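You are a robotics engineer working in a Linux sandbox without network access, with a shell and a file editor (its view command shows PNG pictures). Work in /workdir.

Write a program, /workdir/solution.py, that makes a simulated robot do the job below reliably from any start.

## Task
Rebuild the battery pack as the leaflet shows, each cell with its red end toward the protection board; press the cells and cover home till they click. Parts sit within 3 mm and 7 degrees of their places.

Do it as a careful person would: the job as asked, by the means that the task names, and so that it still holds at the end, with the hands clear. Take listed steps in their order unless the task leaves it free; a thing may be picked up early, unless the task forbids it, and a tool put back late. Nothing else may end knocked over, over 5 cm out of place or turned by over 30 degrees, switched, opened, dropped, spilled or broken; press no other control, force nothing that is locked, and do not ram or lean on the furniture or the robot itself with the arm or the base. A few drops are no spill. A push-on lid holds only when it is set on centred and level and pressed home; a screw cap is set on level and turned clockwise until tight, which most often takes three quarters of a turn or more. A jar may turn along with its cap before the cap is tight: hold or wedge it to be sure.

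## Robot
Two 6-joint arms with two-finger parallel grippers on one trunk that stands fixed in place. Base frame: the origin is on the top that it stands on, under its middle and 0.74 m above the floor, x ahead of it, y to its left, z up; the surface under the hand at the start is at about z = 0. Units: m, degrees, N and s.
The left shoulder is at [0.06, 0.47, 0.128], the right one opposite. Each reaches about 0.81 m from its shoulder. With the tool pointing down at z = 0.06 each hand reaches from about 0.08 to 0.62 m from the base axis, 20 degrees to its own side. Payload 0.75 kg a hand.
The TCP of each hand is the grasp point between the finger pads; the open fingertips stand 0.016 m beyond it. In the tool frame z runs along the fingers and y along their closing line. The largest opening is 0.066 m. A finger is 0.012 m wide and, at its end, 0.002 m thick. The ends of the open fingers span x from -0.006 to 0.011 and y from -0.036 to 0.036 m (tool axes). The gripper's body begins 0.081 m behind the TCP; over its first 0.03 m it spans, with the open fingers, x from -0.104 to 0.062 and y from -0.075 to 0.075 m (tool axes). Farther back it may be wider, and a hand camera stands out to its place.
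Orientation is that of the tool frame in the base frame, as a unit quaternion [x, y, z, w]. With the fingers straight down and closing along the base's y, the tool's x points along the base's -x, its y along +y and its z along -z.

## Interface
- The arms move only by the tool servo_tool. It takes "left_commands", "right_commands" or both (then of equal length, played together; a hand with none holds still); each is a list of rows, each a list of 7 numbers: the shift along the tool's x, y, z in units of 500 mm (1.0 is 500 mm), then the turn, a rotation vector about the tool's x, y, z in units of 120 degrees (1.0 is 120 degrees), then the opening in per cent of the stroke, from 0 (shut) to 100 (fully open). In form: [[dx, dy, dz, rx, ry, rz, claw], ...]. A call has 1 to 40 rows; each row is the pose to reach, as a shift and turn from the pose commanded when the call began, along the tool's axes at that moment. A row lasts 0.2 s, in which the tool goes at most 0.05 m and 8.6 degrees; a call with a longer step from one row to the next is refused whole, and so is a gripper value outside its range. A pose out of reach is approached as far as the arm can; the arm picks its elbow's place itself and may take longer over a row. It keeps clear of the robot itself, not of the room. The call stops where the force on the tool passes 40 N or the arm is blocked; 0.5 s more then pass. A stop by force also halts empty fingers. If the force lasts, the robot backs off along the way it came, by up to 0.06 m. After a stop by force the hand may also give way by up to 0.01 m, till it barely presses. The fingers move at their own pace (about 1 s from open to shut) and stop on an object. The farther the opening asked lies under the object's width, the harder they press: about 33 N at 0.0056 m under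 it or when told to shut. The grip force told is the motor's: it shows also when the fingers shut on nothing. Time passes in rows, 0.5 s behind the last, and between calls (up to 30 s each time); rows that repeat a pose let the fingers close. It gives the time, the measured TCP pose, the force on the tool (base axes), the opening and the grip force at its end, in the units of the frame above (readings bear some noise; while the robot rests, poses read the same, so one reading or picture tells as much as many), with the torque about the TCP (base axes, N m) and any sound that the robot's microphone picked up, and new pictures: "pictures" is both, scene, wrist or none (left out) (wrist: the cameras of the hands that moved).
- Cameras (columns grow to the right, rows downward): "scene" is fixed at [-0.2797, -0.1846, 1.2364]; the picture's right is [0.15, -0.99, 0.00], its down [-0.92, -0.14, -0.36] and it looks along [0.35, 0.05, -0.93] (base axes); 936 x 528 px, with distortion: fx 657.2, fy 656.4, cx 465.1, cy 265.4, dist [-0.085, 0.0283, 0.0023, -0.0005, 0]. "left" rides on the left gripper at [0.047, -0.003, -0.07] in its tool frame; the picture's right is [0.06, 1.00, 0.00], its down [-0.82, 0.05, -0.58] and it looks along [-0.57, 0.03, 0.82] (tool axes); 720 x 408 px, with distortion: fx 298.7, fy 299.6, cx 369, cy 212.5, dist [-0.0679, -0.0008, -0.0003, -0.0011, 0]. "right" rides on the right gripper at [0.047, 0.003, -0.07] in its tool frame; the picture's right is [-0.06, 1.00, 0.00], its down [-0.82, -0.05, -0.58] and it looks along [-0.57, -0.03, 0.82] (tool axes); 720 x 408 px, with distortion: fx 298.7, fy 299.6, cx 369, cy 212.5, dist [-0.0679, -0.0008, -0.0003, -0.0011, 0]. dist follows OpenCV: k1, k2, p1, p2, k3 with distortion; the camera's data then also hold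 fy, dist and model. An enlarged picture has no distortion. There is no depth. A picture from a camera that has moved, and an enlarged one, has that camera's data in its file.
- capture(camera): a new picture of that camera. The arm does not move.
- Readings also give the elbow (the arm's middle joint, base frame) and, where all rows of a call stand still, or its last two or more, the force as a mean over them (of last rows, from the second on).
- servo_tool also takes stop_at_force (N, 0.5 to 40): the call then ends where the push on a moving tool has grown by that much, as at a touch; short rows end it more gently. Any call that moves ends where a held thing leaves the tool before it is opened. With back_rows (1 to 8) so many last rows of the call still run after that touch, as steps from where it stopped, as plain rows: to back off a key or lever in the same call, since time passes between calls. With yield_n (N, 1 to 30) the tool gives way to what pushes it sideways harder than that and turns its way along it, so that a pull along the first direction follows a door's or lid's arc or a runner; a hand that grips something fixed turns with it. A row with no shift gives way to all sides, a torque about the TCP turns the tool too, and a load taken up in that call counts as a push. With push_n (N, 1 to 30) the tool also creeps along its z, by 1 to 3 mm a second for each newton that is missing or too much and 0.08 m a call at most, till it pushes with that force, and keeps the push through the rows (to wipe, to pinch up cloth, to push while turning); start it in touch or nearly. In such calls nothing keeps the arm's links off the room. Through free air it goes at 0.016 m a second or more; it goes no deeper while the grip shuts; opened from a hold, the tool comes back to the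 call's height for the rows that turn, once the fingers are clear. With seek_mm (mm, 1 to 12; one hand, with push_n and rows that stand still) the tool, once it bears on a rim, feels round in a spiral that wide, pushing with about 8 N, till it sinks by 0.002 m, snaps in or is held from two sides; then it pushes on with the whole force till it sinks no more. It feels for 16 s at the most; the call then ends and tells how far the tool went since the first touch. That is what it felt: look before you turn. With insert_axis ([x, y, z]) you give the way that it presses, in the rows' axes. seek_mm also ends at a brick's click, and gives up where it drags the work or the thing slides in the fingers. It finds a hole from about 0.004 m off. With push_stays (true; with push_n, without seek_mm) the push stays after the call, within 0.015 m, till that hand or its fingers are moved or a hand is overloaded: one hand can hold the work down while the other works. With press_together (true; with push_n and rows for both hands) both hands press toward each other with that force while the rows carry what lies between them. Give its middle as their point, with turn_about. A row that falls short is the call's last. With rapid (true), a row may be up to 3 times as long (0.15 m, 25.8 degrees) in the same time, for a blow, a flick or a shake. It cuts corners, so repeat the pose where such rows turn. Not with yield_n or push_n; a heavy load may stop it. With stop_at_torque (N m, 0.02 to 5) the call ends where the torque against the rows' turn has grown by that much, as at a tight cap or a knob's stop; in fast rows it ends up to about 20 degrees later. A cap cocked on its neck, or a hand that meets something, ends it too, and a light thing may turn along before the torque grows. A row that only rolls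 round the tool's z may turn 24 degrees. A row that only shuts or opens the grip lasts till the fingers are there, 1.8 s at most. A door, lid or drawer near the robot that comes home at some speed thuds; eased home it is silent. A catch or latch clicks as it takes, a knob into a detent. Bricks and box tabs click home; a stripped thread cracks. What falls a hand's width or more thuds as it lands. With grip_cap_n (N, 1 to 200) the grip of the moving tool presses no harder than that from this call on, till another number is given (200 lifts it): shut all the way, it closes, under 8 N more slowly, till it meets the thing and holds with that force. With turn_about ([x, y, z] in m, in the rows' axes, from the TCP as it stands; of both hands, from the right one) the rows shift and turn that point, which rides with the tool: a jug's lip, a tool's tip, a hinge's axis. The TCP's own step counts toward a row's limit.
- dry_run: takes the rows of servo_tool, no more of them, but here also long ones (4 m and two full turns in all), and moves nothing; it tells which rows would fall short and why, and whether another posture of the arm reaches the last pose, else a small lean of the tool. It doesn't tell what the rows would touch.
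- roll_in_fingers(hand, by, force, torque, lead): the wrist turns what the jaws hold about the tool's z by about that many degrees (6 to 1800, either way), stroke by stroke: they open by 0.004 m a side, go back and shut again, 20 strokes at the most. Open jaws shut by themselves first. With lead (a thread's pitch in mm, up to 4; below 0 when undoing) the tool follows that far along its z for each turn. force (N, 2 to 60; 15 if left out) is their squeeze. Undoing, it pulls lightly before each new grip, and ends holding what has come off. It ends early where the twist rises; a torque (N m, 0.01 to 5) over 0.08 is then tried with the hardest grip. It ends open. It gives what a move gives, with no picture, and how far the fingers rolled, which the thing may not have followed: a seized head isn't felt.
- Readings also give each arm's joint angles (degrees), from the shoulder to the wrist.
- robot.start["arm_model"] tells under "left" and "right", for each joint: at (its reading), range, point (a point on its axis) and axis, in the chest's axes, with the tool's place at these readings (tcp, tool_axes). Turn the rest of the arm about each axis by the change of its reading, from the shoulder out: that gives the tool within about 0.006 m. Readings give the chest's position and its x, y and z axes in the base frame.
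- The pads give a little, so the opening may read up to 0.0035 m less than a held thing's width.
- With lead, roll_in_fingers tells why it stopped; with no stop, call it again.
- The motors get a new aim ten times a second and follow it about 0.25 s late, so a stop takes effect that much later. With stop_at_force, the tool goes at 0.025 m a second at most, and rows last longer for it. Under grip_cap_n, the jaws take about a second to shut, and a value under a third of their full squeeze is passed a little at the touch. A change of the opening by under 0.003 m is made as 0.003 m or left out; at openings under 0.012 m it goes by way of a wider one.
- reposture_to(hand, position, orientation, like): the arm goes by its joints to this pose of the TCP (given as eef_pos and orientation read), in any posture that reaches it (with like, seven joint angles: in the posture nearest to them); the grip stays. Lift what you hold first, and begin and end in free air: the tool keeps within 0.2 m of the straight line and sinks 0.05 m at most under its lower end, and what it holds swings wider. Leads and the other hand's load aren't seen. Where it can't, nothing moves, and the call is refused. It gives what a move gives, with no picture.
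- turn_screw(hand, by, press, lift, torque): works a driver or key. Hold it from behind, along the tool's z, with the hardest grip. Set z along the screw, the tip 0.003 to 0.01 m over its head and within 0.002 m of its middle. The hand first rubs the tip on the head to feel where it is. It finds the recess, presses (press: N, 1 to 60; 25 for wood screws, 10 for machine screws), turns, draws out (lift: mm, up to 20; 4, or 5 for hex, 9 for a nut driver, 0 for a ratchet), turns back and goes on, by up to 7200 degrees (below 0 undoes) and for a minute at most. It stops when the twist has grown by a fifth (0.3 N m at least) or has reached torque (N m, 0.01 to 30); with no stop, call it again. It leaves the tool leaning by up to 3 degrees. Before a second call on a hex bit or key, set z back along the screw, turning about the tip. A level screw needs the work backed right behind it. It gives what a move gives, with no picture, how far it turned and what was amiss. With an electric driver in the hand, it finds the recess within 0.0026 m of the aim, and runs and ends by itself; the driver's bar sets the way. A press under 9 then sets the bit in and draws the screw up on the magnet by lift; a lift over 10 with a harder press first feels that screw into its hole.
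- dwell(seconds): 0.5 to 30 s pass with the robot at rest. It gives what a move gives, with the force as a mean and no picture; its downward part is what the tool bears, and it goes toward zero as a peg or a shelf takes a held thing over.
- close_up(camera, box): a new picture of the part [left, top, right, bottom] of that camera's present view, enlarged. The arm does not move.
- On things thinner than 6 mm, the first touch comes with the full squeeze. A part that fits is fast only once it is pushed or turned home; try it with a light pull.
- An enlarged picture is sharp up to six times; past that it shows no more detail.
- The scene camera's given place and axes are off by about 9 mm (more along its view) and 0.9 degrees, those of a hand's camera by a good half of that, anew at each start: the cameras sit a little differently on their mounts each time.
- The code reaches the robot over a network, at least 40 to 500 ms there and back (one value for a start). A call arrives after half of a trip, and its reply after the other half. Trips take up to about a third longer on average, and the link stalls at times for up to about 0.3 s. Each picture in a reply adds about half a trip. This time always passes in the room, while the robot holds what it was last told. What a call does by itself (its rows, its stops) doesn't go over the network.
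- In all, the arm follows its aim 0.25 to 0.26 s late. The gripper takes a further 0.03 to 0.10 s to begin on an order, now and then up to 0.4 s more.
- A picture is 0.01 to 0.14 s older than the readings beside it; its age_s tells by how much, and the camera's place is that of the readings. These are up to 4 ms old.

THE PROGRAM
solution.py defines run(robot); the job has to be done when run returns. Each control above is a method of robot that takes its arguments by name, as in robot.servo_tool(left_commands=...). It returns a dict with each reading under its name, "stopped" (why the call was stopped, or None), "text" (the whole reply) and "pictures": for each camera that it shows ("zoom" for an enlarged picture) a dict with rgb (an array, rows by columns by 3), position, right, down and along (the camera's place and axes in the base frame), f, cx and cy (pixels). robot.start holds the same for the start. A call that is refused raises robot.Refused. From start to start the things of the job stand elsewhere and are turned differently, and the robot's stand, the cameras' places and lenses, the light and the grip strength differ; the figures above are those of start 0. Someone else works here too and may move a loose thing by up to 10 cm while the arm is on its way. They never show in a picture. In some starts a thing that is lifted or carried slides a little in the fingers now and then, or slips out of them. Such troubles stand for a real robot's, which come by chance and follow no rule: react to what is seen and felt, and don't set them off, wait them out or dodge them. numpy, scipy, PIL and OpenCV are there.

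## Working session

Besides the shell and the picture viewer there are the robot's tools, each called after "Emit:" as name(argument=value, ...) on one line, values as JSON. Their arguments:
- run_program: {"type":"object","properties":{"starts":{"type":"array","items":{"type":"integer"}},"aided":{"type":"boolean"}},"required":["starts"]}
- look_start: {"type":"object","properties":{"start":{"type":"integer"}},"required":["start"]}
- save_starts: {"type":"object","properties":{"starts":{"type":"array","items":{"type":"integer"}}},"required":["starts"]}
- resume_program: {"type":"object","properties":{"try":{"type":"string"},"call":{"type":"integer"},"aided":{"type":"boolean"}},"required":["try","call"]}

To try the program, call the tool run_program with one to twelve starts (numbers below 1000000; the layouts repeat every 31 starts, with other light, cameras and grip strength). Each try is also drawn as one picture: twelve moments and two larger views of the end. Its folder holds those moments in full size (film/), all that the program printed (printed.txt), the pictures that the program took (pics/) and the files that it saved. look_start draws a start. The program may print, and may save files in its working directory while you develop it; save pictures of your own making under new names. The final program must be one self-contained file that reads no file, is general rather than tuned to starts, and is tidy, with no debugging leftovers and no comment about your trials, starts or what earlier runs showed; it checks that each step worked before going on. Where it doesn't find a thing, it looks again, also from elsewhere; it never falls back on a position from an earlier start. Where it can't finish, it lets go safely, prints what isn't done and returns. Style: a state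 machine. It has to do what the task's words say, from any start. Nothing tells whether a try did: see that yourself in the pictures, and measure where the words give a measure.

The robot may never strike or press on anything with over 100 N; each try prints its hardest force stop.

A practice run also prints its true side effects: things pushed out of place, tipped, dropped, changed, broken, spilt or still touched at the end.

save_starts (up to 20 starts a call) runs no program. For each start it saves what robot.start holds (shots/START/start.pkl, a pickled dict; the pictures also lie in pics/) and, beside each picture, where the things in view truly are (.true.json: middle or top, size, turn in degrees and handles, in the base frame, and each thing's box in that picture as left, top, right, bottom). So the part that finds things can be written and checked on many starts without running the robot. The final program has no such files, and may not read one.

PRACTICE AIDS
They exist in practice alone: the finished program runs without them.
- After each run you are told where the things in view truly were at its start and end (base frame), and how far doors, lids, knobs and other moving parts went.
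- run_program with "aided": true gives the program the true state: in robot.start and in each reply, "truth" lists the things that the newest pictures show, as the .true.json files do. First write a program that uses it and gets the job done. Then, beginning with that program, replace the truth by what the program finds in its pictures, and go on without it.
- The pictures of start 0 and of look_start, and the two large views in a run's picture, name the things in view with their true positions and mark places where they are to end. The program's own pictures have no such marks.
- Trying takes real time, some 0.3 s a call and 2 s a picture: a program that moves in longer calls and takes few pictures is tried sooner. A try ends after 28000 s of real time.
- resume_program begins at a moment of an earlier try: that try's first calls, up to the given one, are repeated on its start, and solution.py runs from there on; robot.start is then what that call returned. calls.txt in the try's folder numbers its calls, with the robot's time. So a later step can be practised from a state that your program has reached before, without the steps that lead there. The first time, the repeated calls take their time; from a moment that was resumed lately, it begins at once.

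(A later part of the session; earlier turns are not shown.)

```bash
cd /workdir; cat src/20_vision* src/30_kin*
```

```text
# ---------------------------------------------------------------- fitting outlines of known shapes to pictures

TINTS = {"red": (1, -1, 0), "green": (-0.5, 1, -0.5), "grey": (-1, 0, 1), "bluish": (-3, 0, 3), "beige": (1, 0, -1)}
# The least and the most that a step in a colour measure counts for in a search.
RISE = {"red": (-0.1, 0.2), "green": (-0.04, 0.08), "grey": (-0.03, 0.06), "bluish": (-0.02, 0.07),
        "beige": (-0.03, 0.06), "dark": (-0.04, 0.08), "light": (-0.04, 0.08)}


class View:
    """An undistorted picture with its lens, and the pose that its camera is said to have."""

    def __init__(self, rgb, f, centre, told):
        self.rgb, self.f, self.centre, self.told = np.asarray(rgb, np.float32), f, np.array(centre, float), told
        self.size = np.array(self.rgb.shape[1::-1])
        self.smooth = cv2.GaussianBlur(self.rgb, (0, 0), 0.6)

    @classmethod
    def of(cls, picture):
        axes = squared(np.c_[picture["right"], picture["down"], picture["along"]])
        told = pose(np.array(picture["position"]) * 1000, axes)
        return cls(picture["rgb"], float(picture["f"]), (picture["cx"], picture["cy"]), told)

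    def pixels(self, points):
        return points[..., :2] / np.maximum(points[..., 2:], 1.0) * self.f + self.centre

    def holds(self, pixels, border=2):
        return ((pixels > border) & (pixels < self.size - 1 - border)).all(-1)

    def sample(self, pixels, image=None):
        grid = np.asarray(pixels, np.float32)
        return cv2.remap(self.smooth if image is None else image, grid[..., 0], grid[..., 1], cv2.INTER_LINEAR,
                         borderMode=cv2.BORDER_REPLICATE)

    def levelled(self, camera, area, height, grain):
        """The picture that the camera would take looking straight down on an area, at 'grain' mm to the pixel."""
        (left, right), (near, far) = area
        x, y = np.meshgrid(np.arange(left, right, grain), np.arange(far, near, -grain))
        seen = move(inv(camera), np.stack([x, y, np.full_like(x, height)], -1))
        blur = max(0.4 * grain * self.f / np.median(np.linalg.norm(seen, axis=-1)), 0.3)
        rgb = self.sample(self.pixels(seen), cv2.GaussianBlur(self.rgb, (0, 0), blur))
        eye = camera[:3, 3]
        centre = (eye[0] - left) / grain, (far - eye[1]) / grain
        return View(rgb, (eye[2] - height) / grain, centre, pose(eye, turn(EX, 180)))


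def close_up(robot, camera, points=None):
    """A camera's whole view without distortion, or the part that holds some points given in the camera's frame."""
    lens = robot.start["pictures"][camera]
    size = np.array(lens["rgb"].shape[1::-1], float)
    corner, part = np.zeros(2), size
    if points is not None:
        flat = np.clip(points[:, :2] / np.maximum(points[:, 2:], 10), -1.3, 1.3)
        flat *= 1 + lens.get("dist", [0])[0] * (flat ** 2).sum(1, keepdims=True)
        pixels = np.clip(flat * lens["f"] + (lens["cx"], lens["cy"]), 0, size)
        part = size * np.clip((np.ptp(pixels, axis=0) / size).max(), 1 / 6, 1)
        corner = np.clip((pixels.min(0) + pixels.max(0) - part) / 2, 0, size - part)
    box = [int(round(edge)) for edge in (*corner, *(corner + part))]
    return View.of(robot.close_up(camera=camera, box=box)["pictures"]["zoom"])


def measure(rgb, tint):
    total = rgb.sum(-1)
    if tint in ("dark", "light"):
        return np.log(total + 40) * (0.2 if tint == "light" else -0.2)
    return rgb @ np.array(TINTS[tint], np.float32) / (total + 30)


def outline(view, solids, T, blockers=(), spacing=4.0):
    """Points on the visible outlines of solids at pose T in the camera's frame.

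    Gives rows of: the solid's number, its two corner numbers, the share along that edge; then points and directions.
    Blockers are solids in the camera's frame that may stand in the way."""
    eye = inv(T)[:3, 3]
    tags, points, tangents = [], [], []
    for k, solid in enumerate(solids):
        pairs = solid.edges(eye) if solid.tint else []
        if not len(pairs):
            continue
        a, b = solid.corners[pairs[:, 0]], solid.corners[pairs[:, 1]]
        ends = move(T, a), move(T, b)
        length = np.linalg.norm(view.pixels(ends[0]) - view.pixels(ends[1]), axis=1)
        total = np.cumsum(np.minimum(length, 1200)) / spacing
        count = np.diff(np.r_[0, np.round(total)]).astype(int)
        edge = np.repeat(np.arange(len(pairs)), count)
        share = (np.arange(len(edge)) - np.repeat(np.cumsum(count) - count, count) + 0.5) / count[edge]
        tags.append(np.c_[np.full(len(edge), k), pairs[edge], share])
        points.append(a[edge] + share[:, None] * (b - a)[edge])
        tangents.append(((b - a) / np.linalg.norm(b - a, axis=1, keepdims=True))[edge])
    if not tags:
        return np.zeros((0, 4)), np.zeros((0, 3)), np.zeros((0, 3))
    tags, points, tangents = np.vstack(tags), np.vstack(points), np.vstack(tangents)
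    seen = move(T, points)
    keep = (seen[:, 2] > 20) & view.holds(view.pixels(seen), 4)
    tags, points, tangents, seen = tags[keep], points[keep], tangents[keep], seen[keep]
    keep = np.ones(len(points), bool)
    for k, solid in enumerate(solids):
        if not solid.hollow:
            keep &= ~(solid.hides(eye, points, -0.05) & (tags[:, 0] != k))
    for solid in blockers:
        keep &= ~solid.hides(np.zeros(3), seen, 1.0)
    return tags[keep], points[keep], tangents[keep]


def match(view, solids, T, reach, blockers=(), spacing=4.0):
    """Looks across each outline point, up to 'reach' pixels, for the edge that belongs there."""
    tags, points, tangents = outline(view, solids, T, blockers, spacing)
    if not len(points):
        return tags, points, np.zeros((0, 2)), np.zeros((0, 2)), np.zeros(0)
    owner = tags[:, 0].astype(int)
    here = view.pixels(move(T, points))
    along = view.pixels(move(T, points + 0.1 * tangents)) - here
    along /= np.linalg.norm(along, axis=1, keepdims=True) + 1e-12
    inward = along[:, ::-1] * (1, -1)
    middles = np.array([s.rings[-1].mean(0) if s.only_top else s.middle for s in solids])
    inward *= np.sign(((view.pixels(move(T, middles))[owner] - here) * inward).sum(1))[:, None]
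    half = int(np.ceil(reach)) + 2
    across = np.arange(-half, half + 1)
    line = here[:, None] + across[None, :, None] * inward[:, None]
    colours = sum(view.sample(line + s * along[:, None]) for s in (-1.5, 0.0, 1.5)) / 3
    level = np.zeros(colours.shape[:2], np.float32)
    for tint in {solids[k].tint for k in set(owner)}:
        mine = np.array([s.tint == tint for s in solids])[owner]
        level[mine] = measure(colours[mine], tint)
    rise = (level[:, 2:] - level[:, :-2]) * view.holds(line[:, 1:-1], 1)
    inner = rise[:, 1:-1]
    peak = (inner >= rise[:, :-2]) & (inner >= rise[:, 2:])
    best = np.argmax(np.minimum(inner, 0.2) * peak * np.exp(-0.5 * (across[2:-2] / reach) ** 2), 1)
    rows = np.arange(len(best))
    strength = np.clip((inner[rows, best] - 0.015) / 0.03, 0, 1) * peak[rows, best]
    near = colours[rows[:, None], np.clip(best[:, None] + np.arange(-1, 6), 0, 2 * half)]
    return tags, points, inward, here + (across[2:-2][best] + steepest(near))[:, None] * inward, strength


def steepest(colours):
    """Where, from the middle of seven samples across an edge, the one colour turns fastest into the other."""
    mix = (colours * (colours[:, 5] - colours[:, 1])[:, None]).sum(-1)
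    rise = mix[:, 2:] - mix[:, :-2]
    best = np.argmax(rise[:, 1:4], 1)
    low, top, high = (rise[np.arange(len(best)), best + k] for k in range(3))
    return best - 1 + np.clip(0.5 * (low - high) / np.minimum(low - 2 * top + high, -1e-9), -0.5, 0.5)


class Fit:
    """The pose of a shape in the camera's frame, the share of its outline that was found, and how firm the pose is."""

    def __init__(self, T, found, owner, hinge, firmness):
        self.T, self.found, self.owner, self.hinge, self.firmness = T, found, owner, hinge, firmness
        self.count = len(found)
        self.support = float(found.mean()) if self.count else 0.0

    def good(self, support, count=40):
        return self.support >= support and self.count >= count


def fit_outline(views, solids, T, doubt, reaches, blockers=(), pivot=(0, 0, 0), spacing=4.0):
    """Refines a shape's pose. 'doubt' bounds it (mm and degrees, in the shape's axes about the pivot);
    'reaches' are the search widths of the rounds, in mm at the pivot."""
    hinge = pose(pivot)
    start = T
    stiffness = np.diag(1 / (np.array(doubt, float) * ([1] * 3 + [np.pi / 180] * 3)) ** 2)
    firmness = np.zeros((6, 6))
    for reach in reaches:
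        scale = 1 / max(np.linalg.norm(move(T, pivot)), 60)
        widths = [max(reach * view.f * scale, 2.0) for view in views]
        pairs = [match(view, solids, T, width, blockers, spacing) for view, width in zip(views, widths)]
        for narrow in (1.0, 0.7, 0.5, 0.35, 0.35):
            firmness, pull = np.zeros((6, 6)), np.zeros(6)
            for view, width, (_, points, inward, target, strength) in zip(views, widths, pairs):
                seen = move(T, points)
                miss = ((target - view.pixels(seen)) * inward).sum(1)
                bound = max(width * narrow, 1.3)
                weight = strength * np.clip(1 - (miss / bound) ** 2, 0, 1) ** 2 / max(bound, 2.0) ** 2
                slope = np.c_[inward, -(inward * seen[:, :2]).sum(1) / seen[:, 2]] * (view.f / seen[:, 2:])
                slope = slope @ T[:3, :3]
                J = np.c_[slope, np.cross(points - pivot, slope)]
                firmness += J.T @ (J * weight[:, None])
                pull += J.T @ (weight * miss)
            drift = unstep(inv(start @ hinge) @ T @ hinge)
            T = T @ hinge @ step(np.linalg.solve(firmness + stiffness, pull - stiffness @ drift)) @ inv(hinge)
    found, owner = [], []
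    for view in views:
        width = max(0.5 * view.f / max(np.linalg.norm(move(T, pivot)), 60), 1.2)
        tags, points, inward, target, strength = match(view, solids, T, 2 * width, blockers, spacing)
        miss = ((target - view.pixels(move(T, points))) * inward).sum(1)
        found.append((np.abs(miss) < width) & (strength > 0.25))
        owner.append(tags[:, 0].astype(int))
    return Fit(T, np.concatenate(found), np.concatenate(owner), hinge, firmness)


def tint_maps(image, solids, blur):
    return {tint: cv2.GaussianBlur(measure(image, tint).astype(np.float32), (0, 0), blur)
            for tint in {s.tint for s in solids} if tint}


def probes(view, solids, T, width, blockers=(), spacing=8.0):
    """Outline points with the image offset that leads 'width' mm inward from each, and their tints."""
    tags, points, tangents = outline(view, solids, T, blockers, spacing)
    owner = tags[:, 0].astype(int)
    seen = move(T, points)
    here = view.pixels(seen)
    along = view.pixels(move(T, points + 0.1 * tangents)) - here
    inward = along[:, ::-1] * (1, -1) / (np.linalg.norm(along, axis=1, keepdims=True) + 1e-12)
    middles = np.array([s.rings[-1].mean(0) if s.only_top else s.middle for s in solids])
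    inward *= np.sign(((view.pixels(move(T, middles))[owner] - here) * inward).sum(1))[:, None]
    return points, inward * np.maximum(width * view.f / seen[:, 2:], 1.2), np.array([s.tint for s in solids])[owner]


def slide(view, solids, T, shifts, turns=(0,), lifts=(0,), pitch=2.0, blockers=(), pivot=(0, 0, 0)):
    """Tries a shape at a grid of places round T (in its own x and y, up to 'shifts' mm) and gives the best."""
    pixel = view.f / max(np.linalg.norm(move(T, pivot)), 60)
    points, inward, tints = probes(view, solids, T, 0.8 * pitch, blockers, max(3 * pixel, 4))
    if len(points) < 10:
        return T
    maps = tint_maps(view.rgb, solids, max(0.45 * pitch * pixel, 0.6))
    grid = np.stack(np.meshgrid(*[np.arange(-s, s + 0.01, pitch) for s in shifts], [0.0]), -1).reshape(-1, 3)
    best = (-np.inf, T)
    for angle in turns:
        for lift in lifts:
            base = T @ pose(np.add(pivot, (0, 0, lift)), turn(EZ, angle)) @ pose(np.negative(pivot))
            at = view.pixels(move(base, points)[None] + (grid @ base[:3, :3].T)[:, None])
            score = np.zeros(len(grid))
            for tint in set(tints):
                mine = tints == tint
                rise = (view.sample(at[:, mine] + inward[mine], maps[tint])
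                        - view.sample(at[:, mine] - inward[mine], maps[tint]))
                score += (np.clip(rise, -0.05, 0.15) * view.holds(at[:, mine])).sum(1)
            if score.max() > best[0]:
                best = (score.max(), base @ pose(grid[score.argmax()]))
    return best[1]


def hunt(view, camera, solids, area, height, grain, headings, count):
    """The likeliest poses of a shape that lies at some height in an area of the frame in which the camera is given."""
    pad = int(max(np.linalg.norm(solid.corners, axis=1).max() for solid in solids) * 1.7 / grain) + 3
    (left, right), (near, far) = area
    flat = view.levelled(camera, np.add(area, (-pad * grain, pad * grain)), height, grain)
    maps = tint_maps(flat.rgb, solids, 0.7)
    columns, rows = flat.size - 2 * pad
    middle = left + columns // 2 * grain, far - rows // 2 * grain, height
    best, angles = np.zeros((rows, columns), np.float32), np.zeros((rows, columns))
    for angle in headings:
        T = inv(flat.told) @ pose(middle, turn(EZ, angle))
        points, inward, tints = probes(flat, solids, T, 1.3 * grain, spacing=2.5)
        at = flat.pixels(move(T, points)) - (columns // 2, rows // 2)
        pairs = np.clip(np.round(np.c_[at + inward, at - inward]), 0, 2 * pad).astype(int)
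        score = np.ones_like(best)
        for tint, level in maps.items():
            total = np.zeros_like(best)
            mine = pairs[tints == tint]
            mine = mine[::len(mine) // 40 + 1]
            for a, b, c, d in mine:
                total += np.clip(level[b:b + rows, a:a + columns] - level[d:d + rows, c:c + columns], *RISE[tint])
            score *= np.maximum(total, 0) / (max(len(mine), 1) * RISE[tint][1])
        angles[score > best], best = angle, np.maximum(score, best)
    peaks = np.argwhere((best == ndimage.maximum_filter(best, 7)) & (best > 0))
    peaks = peaks[np.argsort(-best[tuple(peaks.T)])[:count]]
    return [(best[row, column], pose((left + column * grain, far - row * grain, height), turn(EZ, angles[row, column])))
            for row, column in peaks]
# ---------------------------------------------------------------- arm kinematics

MOVING = [0, 1, 3, 4, 5, 6]
WAIST_LIMIT = 76.4  # beyond it the arm would meet the robot's body
ELBOW_LIMIT = 18.0  # below it the arm is stretched
MARGINS = np.array([0.7, 3, 4, 5, 2.5, 4])  # degrees that each joint is to keep from its ends


def spin(axis, angles):
    """Rotation matrices about one axis, for any array of angles in radians."""
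    cross = np.cross(np.eye(3), axis)
    angles = np.asarray(angles)[..., None, None]
    return np.eye(3) + np.sin(angles) * cross + (1 - np.cos(angles)) * (cross @ cross)


def apply(matrices, vectors):
    return np.einsum("...ij,...j->...i", matrices, vectors)


def angle_about(axis, u, v):
    return np.arctan2(np.cross(u, v) @ axis, (u * v).sum(-1) - (u @ axis) * (v @ axis))


class Chain:
    """The six joints of an arm, as the robot's model tells them. Angles in degrees, places in the base frame."""

    def __init__(self, model, start):
        chest = pose(np.array(start["chest position"]) * 1000, squared(np.array(start["chest axes"], float).T))
        self.zero = np.array(model["at"], float)[MOVING]
        self.limits = np.array(model["range"], float)[MOVING]
        self.limits[0], self.limits[2, 0] = (-WAIST_LIMIT, WAIST_LIMIT), ELBOW_LIMIT
        self.points = move(chest, np.array(model["point"])[MOVING] * 1000)
        self.axes = np.array([chest[:3, :3] @ unit(model["axis"][k]) for k in MOVING])
        self.tool = chest @ pose(np.array(model["tcp"]) * 1000, squared(np.array(model["tool_axes"], float).T))

    def at(self, q):
        """The tool's poses for any array of joint angles."""
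        angles = np.radians(q - self.zero)
        T = np.tile(self.tool, angles.shape[:-1] + (1, 1))
        for k in reversed(range(6)):
            T[..., :3, 3] -= self.points[k]
            T[..., :3, :] = spin(self.axes[k], angles[..., k]) @ T[..., :3, :]
            T[..., :3, 3] += self.points[k]
        return T

    def jacobian(self, q):
        """The tool's shift (mm) and turn (radians) per degree of each joint."""
        here, *there = self.at(q + np.vstack([np.zeros(6), 0.1 * np.eye(6)]))
        return 10 * np.array([np.r_[T[:3, 3] - here[:3, 3], rotvec(T[:3, :3] @ here[:3, :3].T)] for T in there]).T

    def solve(self, T):
        """Joint angles for any array of tool poses, whatever their limits; not a number where out of reach."""
        a, (_, shoulder, elbow, _, wrist, _) = self.axes, self.points
        whole = T @ inv(self.tool)
        aim = apply(whole[..., :3, :3], wrist) + whole[..., :3, 3] - shoulder
        upper, lower = elbow - shoulder, wrist - elbow
        waist = angle_about(a[0], upper + lower, aim)
        aim = apply(spin(a[0], -waist), aim)
        cosine = ((aim ** 2).sum(-1) - upper @ upper - lower @ lower) / (2 * np.sqrt((upper @ upper) * (lower @ lower)))
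        bent = angle_about(a[2], upper, lower)
        bend = np.sign(bent) * np.arccos(np.where(np.abs(cosine) < 1, cosine, np.nan)) - bent
        lift = angle_about(a[1], upper + apply(spin(a[2], bend), lower), aim)
        rest = spin(a[2], -bend) @ spin(a[1], -lift) @ spin(a[0], -waist) @ whole[..., :3, :3]
        pointing, cocked = apply(rest, a[5]), angle_about(a[4], a[3], a[5])
        pitch = np.sign(cocked) * np.arccos(np.clip(pointing @ a[3], -1, 1)) - cocked
        twist = angle_about(a[3], apply(spin(a[4], pitch), a[5]), pointing)
        roll = angle_about(a[5], a[4], apply(spin(a[4], -pitch) @ spin(a[3], -twist) @ rest, a[4]))
        q = self.zero + np.degrees(np.stack([waist, lift, bend, twist, pitch, roll], -1))
        return (q + 180) % 360 - 180

    def room(self, q):
        """How many margins are left to the nearest joint's end; below zero also where out of reach."""
        left = np.minimum(q - self.limits[:, 0], self.limits[:, 1] - q)
        return np.nan_to_num((left / MARGINS).min(-1), nan=-90.0)
```

```bash
cd /workdir; cat src/40_arm*
```

```text
# ---------------------------------------------------------------- moving an arm with soft, sticky joints

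ROW_UNITS = np.array([1 / 500] * 3 + [np.degrees(1) / 120] * 3)
DEGREES = np.array([1] * 3 + [np.pi / 180] * 3)
PLAY = np.array([0.23, 0.62, 0.24, 0.12, 0.1, 0.25])  # degrees by which friction keeps each joint behind its aim
STIFFNESS = np.array([43, 350, 340, 12, 40, 12])  # N m a radian


class Arm:
    """One arm. 'q' holds the joints' readings and 'aim' the angles commanded; true poses are in the work frame."""

    def __init__(self, robot, side):
        self.robot, self.side = robot, side
        self.sign = 1 if side == "right" else -1
        self.chain = Chain(robot.start["arm_model"][side], robot.start)
        self.base, self.offsets = np.eye(4), np.zeros(6)
        self.read(robot.start)
        self.told_mount = self.mount = inv(self.chain.at(self.q)) @ View.of(robot.start["pictures"][side]).told
        self.aim, self.way, self.play = self.chain.zero.copy(), np.zeros(6), PLAY.copy()
        self.opening = STROKE
        self.clicked = self.parked = False

    def read(self, reply):
        """Takes the readings in; the TCP's place refines the rounded angles."""
        rounded = np.array(reply[f"{self.side}_joint angles"], float)[MOVING]
        J = self.chain.jacobian(rounded)[:3]
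        miss = np.array(reply[f"{self.side}_eef_pos"]) * 1000 - self.chain.at(rounded)[:3, 3]
        self.q = rounded + J.T @ np.linalg.solve(J @ J.T + 3 * np.eye(3), miss)
        self.width = reply[f"{self.side}_gripper_width"] * 1000

    def tool(self, q=None):
        return self.base @ self.chain.at((self.q if q is None else q) + self.offsets)

    def camera(self):
        return self.tool() @ self.mount

    def solve(self, T):
        return self.chain.solve(inv(self.base) @ T) - self.offsets

    def rows(self, aims):
        here = inv(self.chain.at(self.aim))
        steps = np.array([unstep(here @ T) for T in self.chain.at(aims)])
        for last, this in zip(steps[:, 3:], steps[1:, 3:]):
            if (this - last) @ unit(this) > np.pi:  # a turn goes on past half a circle
                this -= 2 * np.pi * unit(this)
        return {f"{self.side}_commands": [[*map(float, six * ROW_UNITS), 100 * self.opening / STROKE] for six in steps]}

    def reaches(self, path):
        """Whether the robot would let the arm take a path of joint angles."""
        aims = path[np.linspace(0, len(path) - 1, min(len(path), 40)).astype(int)] + self.aim - self.q
        return "short" not in self.robot.dry_run(**self.rows(aims))["text"]

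    def send(self, aims):
        """Plays one row for each set of angles; tells whether all of them were played."""
        reply = self.robot.servo_tool(**self.rows(np.array(aims)))
        self.read(reply)
        self.clicked |= "snap" in reply["text"] or "click" in reply["text"]
        whole = not reply["stopped"] and "short" not in reply["text"]
        self.aim = np.array(aims[-1]) if whole else self.q + self.way * self.play
        return whole

    def follow(self, path):
        """Leads the readings along a path of joint angles, crossing each joint's play wherever it turns back."""
        if not np.isfinite(path).all():
            return False
        lead, last, aims = self.aim - self.q, self.q, []
        for q in path:
            way = np.where(np.abs(q - last) > 0.06, np.sign(q - last), 0)
            lead = lead + np.where(way != 0, way - self.way, 0) * self.play
            self.way, last = np.where(way != 0, way, self.way), np.where(way != 0, q, last)
            aims.append(np.clip(last + lead, *self.chain.limits.T))
        aims.append(aims[-1])
        return all(self.send(part) for part in np.array_split(aims, -(-len(aims) // 20)))

    def nudge(self, q):
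        """A small step, from which the arm learns the play of the joints that turn back."""
        before, lead, way = self.q, self.aim - self.q, self.way
        whole = self.follow([q])
        turned = (self.way * way < 0) & whole
        felt = 0.47 * self.way * (self.aim - self.q - lead)
        felt = np.where(np.abs(self.q - before) > 0.12, felt, np.maximum(1.15 * felt, self.play))
        self.play = np.where(turned, np.clip(0.7 * self.play + 0.3 * felt, 0.5 * PLAY, 1.8 * PLAY), self.play)

    def correction(self, miss, care):
        """The step of waist, shoulder and elbow that promises the least miss; a joint that turns back is less sure."""
        J = care[:, None] * (self.base[:3, :3] @ self.chain.jacobian(self.q)[:3])
        best = (np.sum((care * miss) ** 2), np.zeros(6))
        for joints in ([0], [1], [2], [0, 1], [0, 2], [1, 2], [0, 1, 2]):
            change = np.zeros(6)
            change[joints] = np.linalg.lstsq(J[:, joints], care * miss, rcond=None)[0]
            scatter = np.where(change != 0, 0.055 + 0.2 * self.play * (change * self.way < 0), 0)
            cost = np.sum((care * miss - J @ change) ** 2) + np.sum((J * scatter) ** 2)
            if cost < best[0] and np.abs(change[joints]).min() > 0.06:
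                best = (cost, change)
        return best[1]

    def settle(self, T, across=0.8, height=1.2, angle=1.2, tries=6):
        """Corrects what friction and sag have left of the way to a nearby pose; tells whether it got there."""
        care = across / np.array([across, across, height])
        for attempt in range(tries + 1):
            miss, turned = move(T, TIP) - move(self.tool(), TIP), gap(self.tool(), T)[1]
            if np.linalg.norm(care * miss) < across and turned < angle:
                return True
            change = self.solve(T) - self.q if turned > angle else self.correction(miss, care)
            if attempt == tries or not 0 < np.abs(change).max() < 8:
                return False
            self.nudge(self.q + change)

    def bear(self, load):
        """The lead of each joint, in degrees, that makes the tool press down with a force."""
        J = self.chain.jacobian(self.q)
        return -load * J[2] * np.degrees(1) ** 2 / 1000 / STIFFNESS

    def push(self, forces):
        """Presses down with one force after the other, up to the first after a click; gives the fingertips' lowest height."""
        touch, start = self.aim, self.tool()
        for force in forces:
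            last = self.clicked
            sunk = self.solve(raised(start, (self.tool() - start)[2, 3])) - self.solve(start)
            if not self.send(np.linspace(self.aim, touch + sunk + self.bear(force), 3)[[1, 2, 2]]) or last:
                break
        lowest = move(self.tool(), TIP)[2]
        self.send(np.linspace(self.aim, touch, 4)[1:])
        return lowest

    def line(self, *poses, pace=8.0):
        """Joint angles along the straight ways through some poses."""
        steps = []
        for here, there in zip((self.tool(), *poses), poses):
            distance, angle = gap(here, there)
            count = int(max(distance / pace, angle / 4)) + 1
            steps += [blend(here, there, share) for share in np.linspace(0, 1, count + 1)[1:]]
        return self.solve(np.array(steps))

    def glide(self, *poses, pace=8.0):
        return self.follow(self.line(*poses, pace=pace))

    def sweep(self, path):
        """Follows a long path in steps that fit a row, starting and ending gently."""
        poses = self.tool(path)
        gaps = np.array([gap(A, B) for A, B in zip(poses, poses[1:])])
        marks = np.r_[0, np.cumsum((gaps / (28, 6)).max(1) + 1e-6)]
        count = int(marks[-1]) + 1
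        stops = np.r_[0.4, np.arange(1, count), count - 0.35, count - 0.1, count] * marks[-1] / count
        return self.follow(np.stack([np.interp(stops, marks, joint) for joint in path.T], 1))

    def grip(self, opening):
        self.opening = opening
        return self.send([self.aim] * 2)

    def look(self, points=None):
        """A picture of the hand's camera, enlarged to some points of the work frame if given."""
        return close_up(self.robot, self.side, None if points is None else move(inv(self.camera()), points))

    def blinds(self):
        """The fingers in the camera's frame."""
        return [solid.at(inv(self.mount)) for solid in fingers(self.width)]


class Calibration:
    """Works out where the base stands, and each arm's joint offsets and camera mount, from what the hands see."""

    DOUBT = np.r_[15, 15, 0.5, 0.05, 0.05, 1.5, np.tile([2.0] * 6 + [5.0] * 3 + [0.5] * 3, 2)]
    FLOOR = np.diag((np.array([0.35] * 3 + [0.12] * 3) * DEGREES) ** 2)

    def __init__(self, arms, base):
        self.arms, self.base = arms, base
        self.sights, self.tips = [], {}
        self.x = np.zeros(len(self.DOUBT))
        self.adopt(self.x)

    def adopt(self, x):
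        for arm, own in zip(self.arms, x[6:].reshape(2, 12)):
            arm.base = self.base @ step(x[:6] * DEGREES)
            arm.offsets, arm.mount = own[:6], arm.told_mount @ step(own[6:] * DEGREES)

    def add(self, arm, fit):
        spread = np.linalg.inv(fit.firmness + 1e-4 * np.eye(6)) + self.FLOOR
        self.sights.append((arm, arm.q, inv(fit.T @ fit.hinge), fit.hinge, np.linalg.inv(np.linalg.cholesky(spread))))
        self.solve()

    def add_tip(self, arm, fit):
        if fit.good(self.tips[arm].support if arm in self.tips else 0.6):
            self.tips[arm] = fit
            self.solve()

    def misses(self, x):
        self.adopt(x)
        sights = [weight @ unstep(seen @ inv(arm.tool(q) @ arm.mount) @ hinge) for arm, q, seen, hinge, weight in self.sights]
        tips = [(move(inv(arm.mount), TIP) - move(fit.T, TIP)) / 0.15 for arm, fit in self.tips.items()]
        return np.concatenate([x / self.DOUBT, *sights, *tips])

    def solve(self):
        self.x = least_squares(self.misses, self.x, loss="soft_l1", f_scale=2.0, x_scale=self.DOUBT, max_nfev=15,
                               ftol=1e-4).x
        self.adopt(self.x)
```

```bash
cd /workdir; cat src/50_plan*
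```

```text
# ---------------------------------------------------------------- choosing grips, ways into seats, and routes

HOVER = 42.0  # the hand looks at a part from this far before it takes hold
LIFT = 45.0
SLACK = 7.0  # by how much the fingers open wider than a part
PITCHES = np.arange(-40, 41, 8)
FAR = 15.0  # clearances count up to here
RELAY = 40.0  # the cost of putting a part down on its way, to take a better hold


def grips(width, height, depth, offsets, yaws=(0, 180), cost=0.0):
    """Poses of the tool in a part's frame, each with the width that it holds and its cost."""
    return [(hand((offset, 0, height), yaw, pitch) @ pose((0, 0, depth)), width, cost + (offset / 10) ** 2)
            for yaw in yaws for pitch in PITCHES for offset in offsets]


class Kind:
    """A sort of part: its looks, its bulk, the height of its origin as it lies, and the ways to take hold of it."""

    def __init__(self, name, solids, bulk, rest, options, leans=(0,)):
        self.name, self.solids, self.bulk, self.rest = name, solids, bulk, rest
        self.grips, self.widths, self.costs = map(np.array, zip(*options))
        self.leans = np.array([pose(axes=turn(EX, lean)) for lean in leans])
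        self.round = len(leans) > 1
        self.points = np.vstack([np.linspace(a, b, int(np.linalg.norm(b - a) / 12) + 2)
                                 for solid in bulk for a, b in solid.corners[solid.all_edges()]])


CELLS = Kind("cell", CELL, [rod([(-32.5, 9.4), (32.5, 9.4)], sides=8)], 9.1,
             grips(18, 0, 7, (0, -8, 8, -16, 16, -24, 24)), np.arange(-48, 49, 6))
PCBS = Kind("protection board", PCB, PCB[:2], 0.0, grips(9, 9, 0, (0,)) + grips(22, 9, 0, (0,), (-90, 90), 2.0))
COVERS = Kind("cover", COVER, COVER[:1], 0.0, grips(58, 6, 0, (0, -12, 12, -24, 24, -40, 40)))


class Part:
    def __init__(self, kind, T):
        self.kind, self.T = kind, unrolled(T) if kind.round else T

    def bulk(self):
        return [solid.at(self.T) for solid in self.kind.bulk]


def unrolled(T, up=EZ):
    """A round part's pose, turned about its x so that its z points up as far as it can."""
    across = unit(np.cross(up, T[:3, 0]))
    return pose(T[:3, 3], np.c_[T[:3, 0], across, np.cross(T[:3, 0], across)])


class Seat:
    """A place for a part. Each of its ways is a row of the part's poses: it hovers at the first, and is in free air
    for the first 'free' of them. Laid in, it stands no more than 'proud' above its pose; pressed, it has a 'top'."""

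    def __init__(self, name, kind, stage, poses, ways, free, proud, top=None):
        self.name, self.kind, self.stage, self.poses, self.ways = name, kind, stage, poses, np.array(ways)
        self.free, self.proud, self.top = free, proud, top
        self.filled, self.clicked, self.tries, self.presses = False, False, 0, 0

    def holds(self, T, across=2.5, height=2.2, angle=4.5):
        """Whether a part at a pose, if any, lies in the seat."""
        if T is None:
            return False
        T = Part(self.kind, T).T
        shift = T[:3, 3] - self.poses[0][:3, 3]
        return np.hypot(*shift[:2]) < across and shift[2] < height and min(gap(T, home)[1] for home in self.poses) < angle


def straight_ways(poses, heights):
    return [[raised(T, height) for height in heights] for T in poses]


def cell_ways(x, y):
    """A cell goes in with one end low, is slid till that end meets its contact, and is then laid level."""
    steps = ((-1.5, 58, 8), (-1.5, 49, 8), (-1.5, 41.5, 8), (3.5, 41.5, 8), (2.5, 35, 0), (0.5, 28, 0))
    return [[pose((x + end * shift, y, z), turn(EY, end * slope) @ turn(EX, lean)) for shift, z, slope in steps]
            for end in SIDES for lean in range(-24, 25, 6)]


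def leaflet_seats():
    """The seats in the leaflet's order: the board, the far row of cells, the near row, the cover."""
    pegs, lid = [pose((104.1, 0, 18), turn(EZ, side * 90)) for side in SIDES], [pose((0, 0, 19))]
    cells = [Seat(f"cell {k + 1} of the {row} row", CELLS, stage, [pose((x, y, 26))], cell_ways(x, y), 3, 10.0, 33.0)
             for stage, row, y in ((1, "far", ROW_Y), (2, "near", -ROW_Y)) for k, x in enumerate(SLOT_X)]
    return [Seat("protection board", PCBS, 0, pegs, straight_ways(pegs, (26, 11, 8, -3)), 3, 2.5), *cells,
            Seat("cover", COVERS, 3, lid, straight_ways(lid, (36, 22, 14, 9, -3)), 4, 3.5, 37.5)]


def floor(place):
    """The height at which things lie at a place: in the shell, on the kit board or on the table."""
    x, y = np.abs(place[:2])
    return 21.0 if x < 121 and y < 29 else 5.0 if x < 220 and y < 120 else 0.0


def clearance(solids, poses, points):
    """For each of an array of poses, how near the points that ride on it come to any of the solids."""
    flat = poses.reshape(-1, 4, 4).astype(np.float32)
    placed = points.astype(np.float32) @ flat[:, :3, :3].transpose(0, 2, 1) + flat[:, None, :3, 3]
    placed = np.ascontiguousarray(placed.reshape(-1, 3).T)
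    least = np.full(placed.shape[1], FAR)
    low, high = placed.min(1, initial=1e9), placed.max(1, initial=-1e9)
    for solid in solids:
        start, end = solid.corners.min(0) - FAR, solid.corners.max(0) + FAR
        if (start < high).all() and (end > low).all():
            near = np.flatnonzero(placed[2] < end[2])
            near = near[((placed[:, near].T > start) & (placed[:, near].T < end)).all(1)]
            least[near] = np.minimum(least[near], solid.depth(placed[:, near].T))
    return least.reshape(len(flat), len(points)).min(1).reshape(poses.shape[:-2])


def tilt(poses):
    return np.degrees(np.arccos(np.clip(-poses[..., 2, 2], -1, 1)))


def crowding(room, comfort, least):
    """The cost of a clearance."""
    return np.where(room > least, 6 * np.maximum(1 - room / comfort, 0) ** 2, np.inf)


class Bench:
    """What stands where, and what the hands can do about it."""

    def __init__(self, arms):
        self.arms, self.seats, self.loose, self.fixtures = arms, leaflet_seats(), [], {}
        self.barred = []

    def placed(self):
        return [Part(seat.kind, seat.poses[0]) for seat in self.seats if seat.filled]

    def wanted(self, kind):
        return sum(seat.kind is kind and not seat.filled for seat in self.seats)

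    def obstacles(self, but=None):
        parts = [solid for part in self.loose + self.placed() if part is not but for solid in part.bulk()]
        fixtures = [solid for solids in self.fixtures.values() for solid in solids]
        return parts + fixtures + UPRIGHTS + [solid.at(self.arms[0].base) for solid in ROBOT]

    def strain(self, arm, poses):
        """The cost of poses that bring a joint near its end, or that are like one which the robot would not reach."""
        room = arm.chain.room(arm.solve(poses))
        for owner, T in self.barred:
            if owner is arm:
                room[np.abs((poses - T)[..., :3, :] * (60, 60, 60, 1)).max((-1, -2)) < 10] = 0
        return np.where(room > 1, np.maximum(3 - room, 0) ** 2, np.inf)

    def grasps(self, part):
        """The tool's poses for each lean and grip of a part, and what they cost each arm."""
        kind = part.kind
        poses = part.T @ kind.leans[:, None] @ kind.grips
        cost = np.where(tilt(poses) < 54, (tilt(poses) / 15) ** 2 + kind.costs, np.inf)
        obstacles = self.obstacles(part)
        for width in set(kind.widths):
            mine = np.isfinite(cost) & (kind.widths == width)
            shut, opened = hand_points(width), hand_points(min(width + SLACK, STROKE))
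            chosen, back = poses[mine], np.zeros(mine.sum())
            for _ in range(6):
                blocked = (clearance(GROUND, chosen, shut[:8]) < 0.6) | (clearance(GROUND, chosen, opened[:8]) < -1.8)
                chosen[blocked] = chosen[blocked] @ pose((0, 0, -1))
                back += blocked
            extra = np.where(back < 6, back ** 2 / 6, np.inf)
            sound = np.isfinite(extra)
            extra[sound] += (crowding(clearance(obstacles, chosen[sound], opened), 6, -1)
                             + crowding(clearance(GROUND, chosen[sound], opened[24:]), 3, -1))
            poses[mine] = chosen
            cost[mine] += extra
        course = np.array([poses, poses @ pose((0, 0, -HOVER)), raised(poses, LIFT)])
        return poses, {arm: cost + self.strain(arm, course).max(0) for arm in self.arms}

    def layings(self, seat, holds, widths, but=None):
        """What each way into a seat costs each arm, for each of some poses of the tool in the part's frame."""
        course = seat.ways[:, None, [0, 2, -1]] @ holds[:, None]
        cost = (tilt(course).max(-1) / 12) ** 2
        for width in set(widths):
            mine = (widths == width) & (cost < 20)
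            room = clearance(self.obstacles(but), raised(course[mine][:, -1], 2), hand_points(min(width + 5, STROKE)))
            cost[mine] += crowding(room, 2, -1)
        cost[cost >= 20] = np.inf
        return {arm: cost + self.strain(arm, course).max(-1) for arm in self.arms}

    def best(self, part, grasps, seat, layings):
        """The cheapest plan for one part and one seat."""
        poses, costs = grasps
        plans = []
        for arm in self.arms:
            total = costs[arm] + np.minimum(layings[arm].min(0), RELAY)
            lean, grip = np.unravel_index(total.argmin(), total.shape)
            plans.append(Plan(total[lean, grip], arm, part, seat, poses[lean, grip], part.kind.widths[grip]))
        return min(plans, key=lambda plan: plan.cost)

    def plans(self):
        """Shares the loose parts out among the empty seats; gives the plans for the next stage, the best first."""
        first = next(seat for seat in self.seats if not seat.filled)
        kind = first.kind
        seats = [seat for seat in self.seats if seat.kind is kind and not seat.filled]
        grasps = {part: self.grasps(part) for part in self.loose if part.kind is kind}
        layings = {seat: self.layings(seat, kind.grips, kind.widths) for seat in seats}
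        table = [[self.best(part, grasps[part], seat, layings[seat]) for seat in seats] for part in grasps]
        costs = np.reshape([min(plan.cost, 100) * (1.05 if plan.seat.stage == first.stage else 1)
                            for row in table for plan in row], (-1, len(seats)))
        shared = [table[row][column] for row, column in zip(*linear_sum_assignment(costs))]
        return sorted((plan for plan in shared if plan.seat.stage == first.stage), key=lambda plan: plan.cost)

    def replan(self, plan):
        """The best plan for the same part and seat, now that the part is known better; a grip like the last is favoured."""
        poses, costs = self.grasps(plan.part)
        change = np.abs((poses - plan.grasp)[..., :3, :] * (60, 60, 60, 1)).max((-1, -2))
        costs = {arm: cost + np.minimum(change / 12, 2) + 2 * (arm is not plan.arm) for arm, cost in costs.items()}
        kind = plan.part.kind
        return self.best(plan.part, (poses, costs), plan.seat, self.layings(plan.seat, kind.grips, kind.widths, plan.part))

    def cheapest(self, poses, costs, opening, arms):
        """Of some poses of an empty hand, the best one that is clear, and the arm for it."""
        room = clearance(self.obstacles() + GROUND, poses, hand_points(opening))
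        totals = np.array([costs + crowding(room, FAR, 5) + self.strain(arm, poses) + 2 * arm.parked for arm in arms])
        number, index = np.unravel_index(totals.argmin(), totals.shape)
        return (arms[number], poses[index]) if np.isfinite(totals.min()) else (None, None)

    def vantage(self, point, distance):
        """An arm and a pose from which its camera sees a point from above, clear of the fingers."""
        poses = np.array([hand((0, 0, 0), *angles) for angles in product(range(0, 360, 45), *[range(-30, 31, 15)] * 2)])
        cameras = poses @ self.arms[0].mount
        rays = cameras[:, :3, :3] @ unit((0, -0.3, 1))
        poses[:, :3, 3] += point - distance * rays - cameras[:, :3, 3]
        return self.cheapest(poses, (tilt(poses) / 20) ** 2 + 12 * (1 + rays[:, 2]), STROKE, self.arms)

    def resting_place(self, plan, hold):
        """The held part's pose at a free, flat spot from which one of the hands can bring it to its seat."""
        kind = plan.part.kind
        spots = np.array([pose((x, y, kind.rest + floor((x, y))), turn(EZ, yaw))
                          for x, y, yaw in product(range(-280, 301, 30), range(-200, 101, 30), range(0, 360, 45))])
        flat = np.array([len({floor(corner) for corner in move(T, kind.bulk[0].corners)}) == 1 for T in spots])
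        spots = spots[flat & (clearance(GROUND, raised(spots, 2), kind.points) > 1)
                      & (clearance(self.obstacles(), spots, kind.points) > 12)]
        central = kind.costs == 0
        layings = self.layings(plan.seat, kind.grips[central], kind.widths[central])
        again = spots[:, None] @ kind.grips[central]
        onward = np.min([self.strain(arm, again) + (tilt(again) / 15) ** 2 + layings[arm].min(0) for arm in self.arms],
                        (0, 2))
        poses = spots[:, None] @ kind.leans
        cost = (np.minimum(onward, RELAY) + np.linalg.norm((spots - plan.arm.tool())[:, :3, 3], axis=1) / 100)[:, None]
        cost = cost + (tilt(poses @ hold) / 15) ** 2 + self.strain(plan.arm, poses @ hold)
        cost += self.strain(plan.arm, raised(poses @ hold, LIFT))
        sound, points = np.isfinite(cost), hand_points(min(plan.width + SLACK, STROKE))
        cost[sound] += (crowding(clearance(self.obstacles(), poses[sound] @ hold, points), 10, 3)
                        + crowding(clearance(GROUND, poses[sound] @ hold, points), 1, -2.5))
        return poses.reshape(-1, 4, 4)[cost.argmin()] if np.isfinite(cost.min(initial=np.inf)) else None

    def route(self, arm, goal, load):
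        """Joint angles on the way to a posture: even in the joints, bowed up or aside as far as it takes to be clear."""
        solids = self.obstacles() + GROUND
        points = np.vstack([hand_points(max(arm.width, arm.opening)), load])
        shares = np.linspace(0, 1, 49)
        even = arm.tool(arm.q + shares[:, None] * (goal - arm.q))
        need = min(10, *clearance(solids, even[[0, -1]], points)) - 1
        bow = np.sin(np.minimum(2 * np.minimum(shares, 1 - shares) / 0.6, 1) * np.pi / 2)
        best = (min(need, 0), None)
        for aside, up in sorted(product((0, -30, 30, -70, 70, -120), (0, 12, 25, 45, 80, 130)), key=np.linalg.norm):
            poses = even.copy()
            poses[:, 1:3, 3] += np.outer(bow, (aside, up))
            path = arm.solve(poses)
            reached = arm.chain.room(path).min() > min(0.3, *arm.chain.room(path[[0, -1]])) - 0.01
            if reached and np.abs(np.diff(path, axis=0)).max() < 20:
                room = clearance(solids, poses, points).min()
                if room > need:
                    return path
                best = max(best, (room, path), key=lambda option: option[0])
        return best[1]


class Plan:
    """An arm takes a part at a pose of the tool, across some width, and brings it to a seat."""

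    def __init__(self, cost, arm, part, seat, grasp, width):
        self.cost, self.arm, self.part, self.seat, self.grasp, self.width = cost, arm, part, seat, grasp, width
```

```bash
cd /workdir; cat src/60_sight*
```

```text
# ---------------------------------------------------------------- recognising things

TABLE = ((-340, 400), (-330, 240))
# For each kind: the grain of the search in mm, its step in degrees, and how much of the outlines of its
# first two solids has to be found.
SEARCH = {CELLS: (2.0, 10, (0.5, 0.5)), COVERS: (4.0, 4, (0.45, 0.3)), PCBS: (1.5, 10, (0.7, 0.3))}
# In the shell a cell's red end lies against red contacts, so only its green body is fitted there.
BODIES = {CELLS: [CELL[0], Solid(CELL[1].rings)], PCBS: PCB, COVERS: COVER}


def surround(T, solids, margin):
    """The corners of a box round a shape at a pose."""
    corners = np.vstack([solid.corners for solid in solids])
    return move(T, block(*np.c_[corners.min(0) - (margin, margin, 0), corners.max(0) + (margin, margin, 0)]).corners)


def area_corners(area):
    return block(*area, (0, 40)).corners


def convincing(fit, kind):
    shares = [fit.found[fit.owner == k] for k in range(2)]
    return all(len(share) > 7 and share.mean() >= least for share, least in zip(shares, SEARCH[kind][2]))


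def find_shell(view, camera, area):
    """The shell's pose in the camera's frame; it lies across the robot's front."""
    fits = [fit_outline([view], SHELL + [KIT_BOARD], inv(camera) @ T, [10, 10, 8, 0.7, 0.7, 4], [6, 4, 3, 2], spacing=3)
            for _, T in hunt(view, camera, JIG, area, 0, 3.0, np.arange(-105, -74, 3), 3)]
    fits = [fit for fit in fits if fit.found[fit.owner < len(SHELL)].mean() > 0.6]
    return max(fits, key=lambda fit: fit.support).T if fits else None


def find_fixture(view, camera, solids, area, blinds=()):
    """The pose of a large thing that stands in an area of the table, or None."""
    T = inv(camera) @ pose((*np.mean(area, 1), 0))
    T = slide(view, solids, T, np.ptp(area, axis=1) / 2, np.arange(-9, 9.1, 1.5), pitch=3, blockers=blinds)
    fit = fit_outline([view], solids, T, [5, 5, 0.5, 0.1, 0.1, 2], [6, 4, 3], blinds, spacing=3)
    return camera @ fit.T if fit.good(0.42) else None


def find_parts(view, camera, kind, area, count, blinds=(), depth=1.0):
    """The parts of a kind that a picture shows in an area, the surest first; 'depth' is the doubt about their height."""
    grain, angle, _ = SEARCH[kind]
    height, eye, parts = kind.rest + 3, camera[:3, 3], []
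    for _, T in hunt(view, camera, kind.solids[:2], area, height, grain, np.arange(0, 360, angle), count):
        T = pose((eye - T[:3, 3]) * (kind.rest + floor(T[:3, 3]) - height) / (eye[2] - height)) @ T
        fit = fit_outline([view], kind.solids, inv(camera) @ T, [6, 6, depth, 0.5, depth, 6], [4, 3, 2, 1.5], blinds,
                          spacing=2)
        if convincing(fit, kind):
            parts.append(Part(kind, camera @ fit.T))
    return parts


def refine_part(view, camera, part, blinds):
    """A part's pose from a close picture, or None if it isn't near where it was thought to be."""
    kind, fits = part.kind, []
    for lifts in ((-4, 0, 4), (8, 12, 16, 20), (-8, -12)):
        T = slide(view, kind.solids, inv(camera) @ part.T, (12, 12), (-8, -4, 0, 4, 8), lifts, 2, blinds)
        fits.append(fit_outline([view], kind.solids, T, [6, 6, 6, 0.5 if kind.round else 6, 6, 6], [4, 3, 2, 1, 1, 0.7],
                                blinds, spacing=3))
        if fits[-1].support > 0.7:
            break
    fits = [fit for fit in fits if convincing(fit, kind)]
    return camera @ max(fits, key=lambda fit: fit.support).T if fits else None


def refine_held(view, arm, kind, held):
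    """A held part's pose in the tool's frame, where it may have slid or swung between the fingers; or None."""
    solids, blinds, fits = BODIES[kind], arm.blinds(), []
    for swing in (None, 0, -12, 12, -25, 25):
        T = inv(arm.mount) @ pose(TIP, turn(EY, swing or 0)) @ pose(-TIP) @ held
        if swing is not None:
            T = slide(view, solids, T, (14, 2), (0,), (-8, -4, 0, 4), 2, blinds)
        fits.append(fit_outline([view], solids, T, [4, 2, 4, 0.5 if kind.round else 4, 6, 3], [3, 2, 1.5, 1, 0.7],
                                blinds, spacing=3))
        if fits[-1].good(0.7):
            break
    best = max(fits, key=lambda fit: fit.support)
    return arm.mount @ best.T if best.good(0.45) else None


def fit_shell(view, arm, placed=(), search=0, load=()):
    """The shell in a hand's picture, looked for up to 'search' mm from where the arm's readings put it."""
    solids = SHELL + [solid.at(part.T) for part in placed for solid in BODIES[part.kind]]
    camera, blinds = arm.camera(), arm.blinds() + list(load)
    ray = camera[:3, :3] @ (0, -0.4, 1)
    pivot = np.array([np.clip(camera[0, 3] + ray[0] * (15 - camera[2, 3]) / ray[2], -110, 110), 0, 15])
    if not search:
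        return fit_outline([view], solids, inv(camera), [2] * 3 + [0.6] * 3, [3, 2, 1.5, 1, 1], blinds, pivot)
    T = slide(view, solids, inv(camera), (search, search), (-4, 0, 4), np.linspace(-1, 1, 5) * min(search / 2, 16), 3.0,
              blinds, pivot)
    return fit_outline([view], solids, T, [15] * 3 + [5] * 3, [8, 8, 6, 4, 2, 1, 1], blinds, pivot, 5)


def fit_fingertips(views, arm):
    """The fingers in the camera's frame. They are what stays dark in all of some pictures."""
    solids, first = fingers(arm.width), views[0]
    view = View(np.max([view.rgb for view in views], 0), first.f, first.centre, first.told)
    T = slide(view, solids, inv(arm.mount), (13.5, 13.5), (0,), np.arange(-14, 14.1, 2), 1.5, pivot=TIP)
    return fit_outline([view], solids, T, [5, 5, 5, 0.3, 0.3, 0.5], [3, 2, 1, 0.7], pivot=TIP, spacing=2)


def find_seated(view, camera, seat, blinds):
    """The pose of a part that a picture shows in a seat, the right way round, or None."""
    fit = fit_outline([view], BODIES[seat.kind], inv(camera) @ seat.poses[0], [2, 2, 2, 2, 2, 2], [2, 1.5, 1, 1], blinds,
                      spacing=2)
    return camera @ fit.T if fit.good(0.6) else None
```

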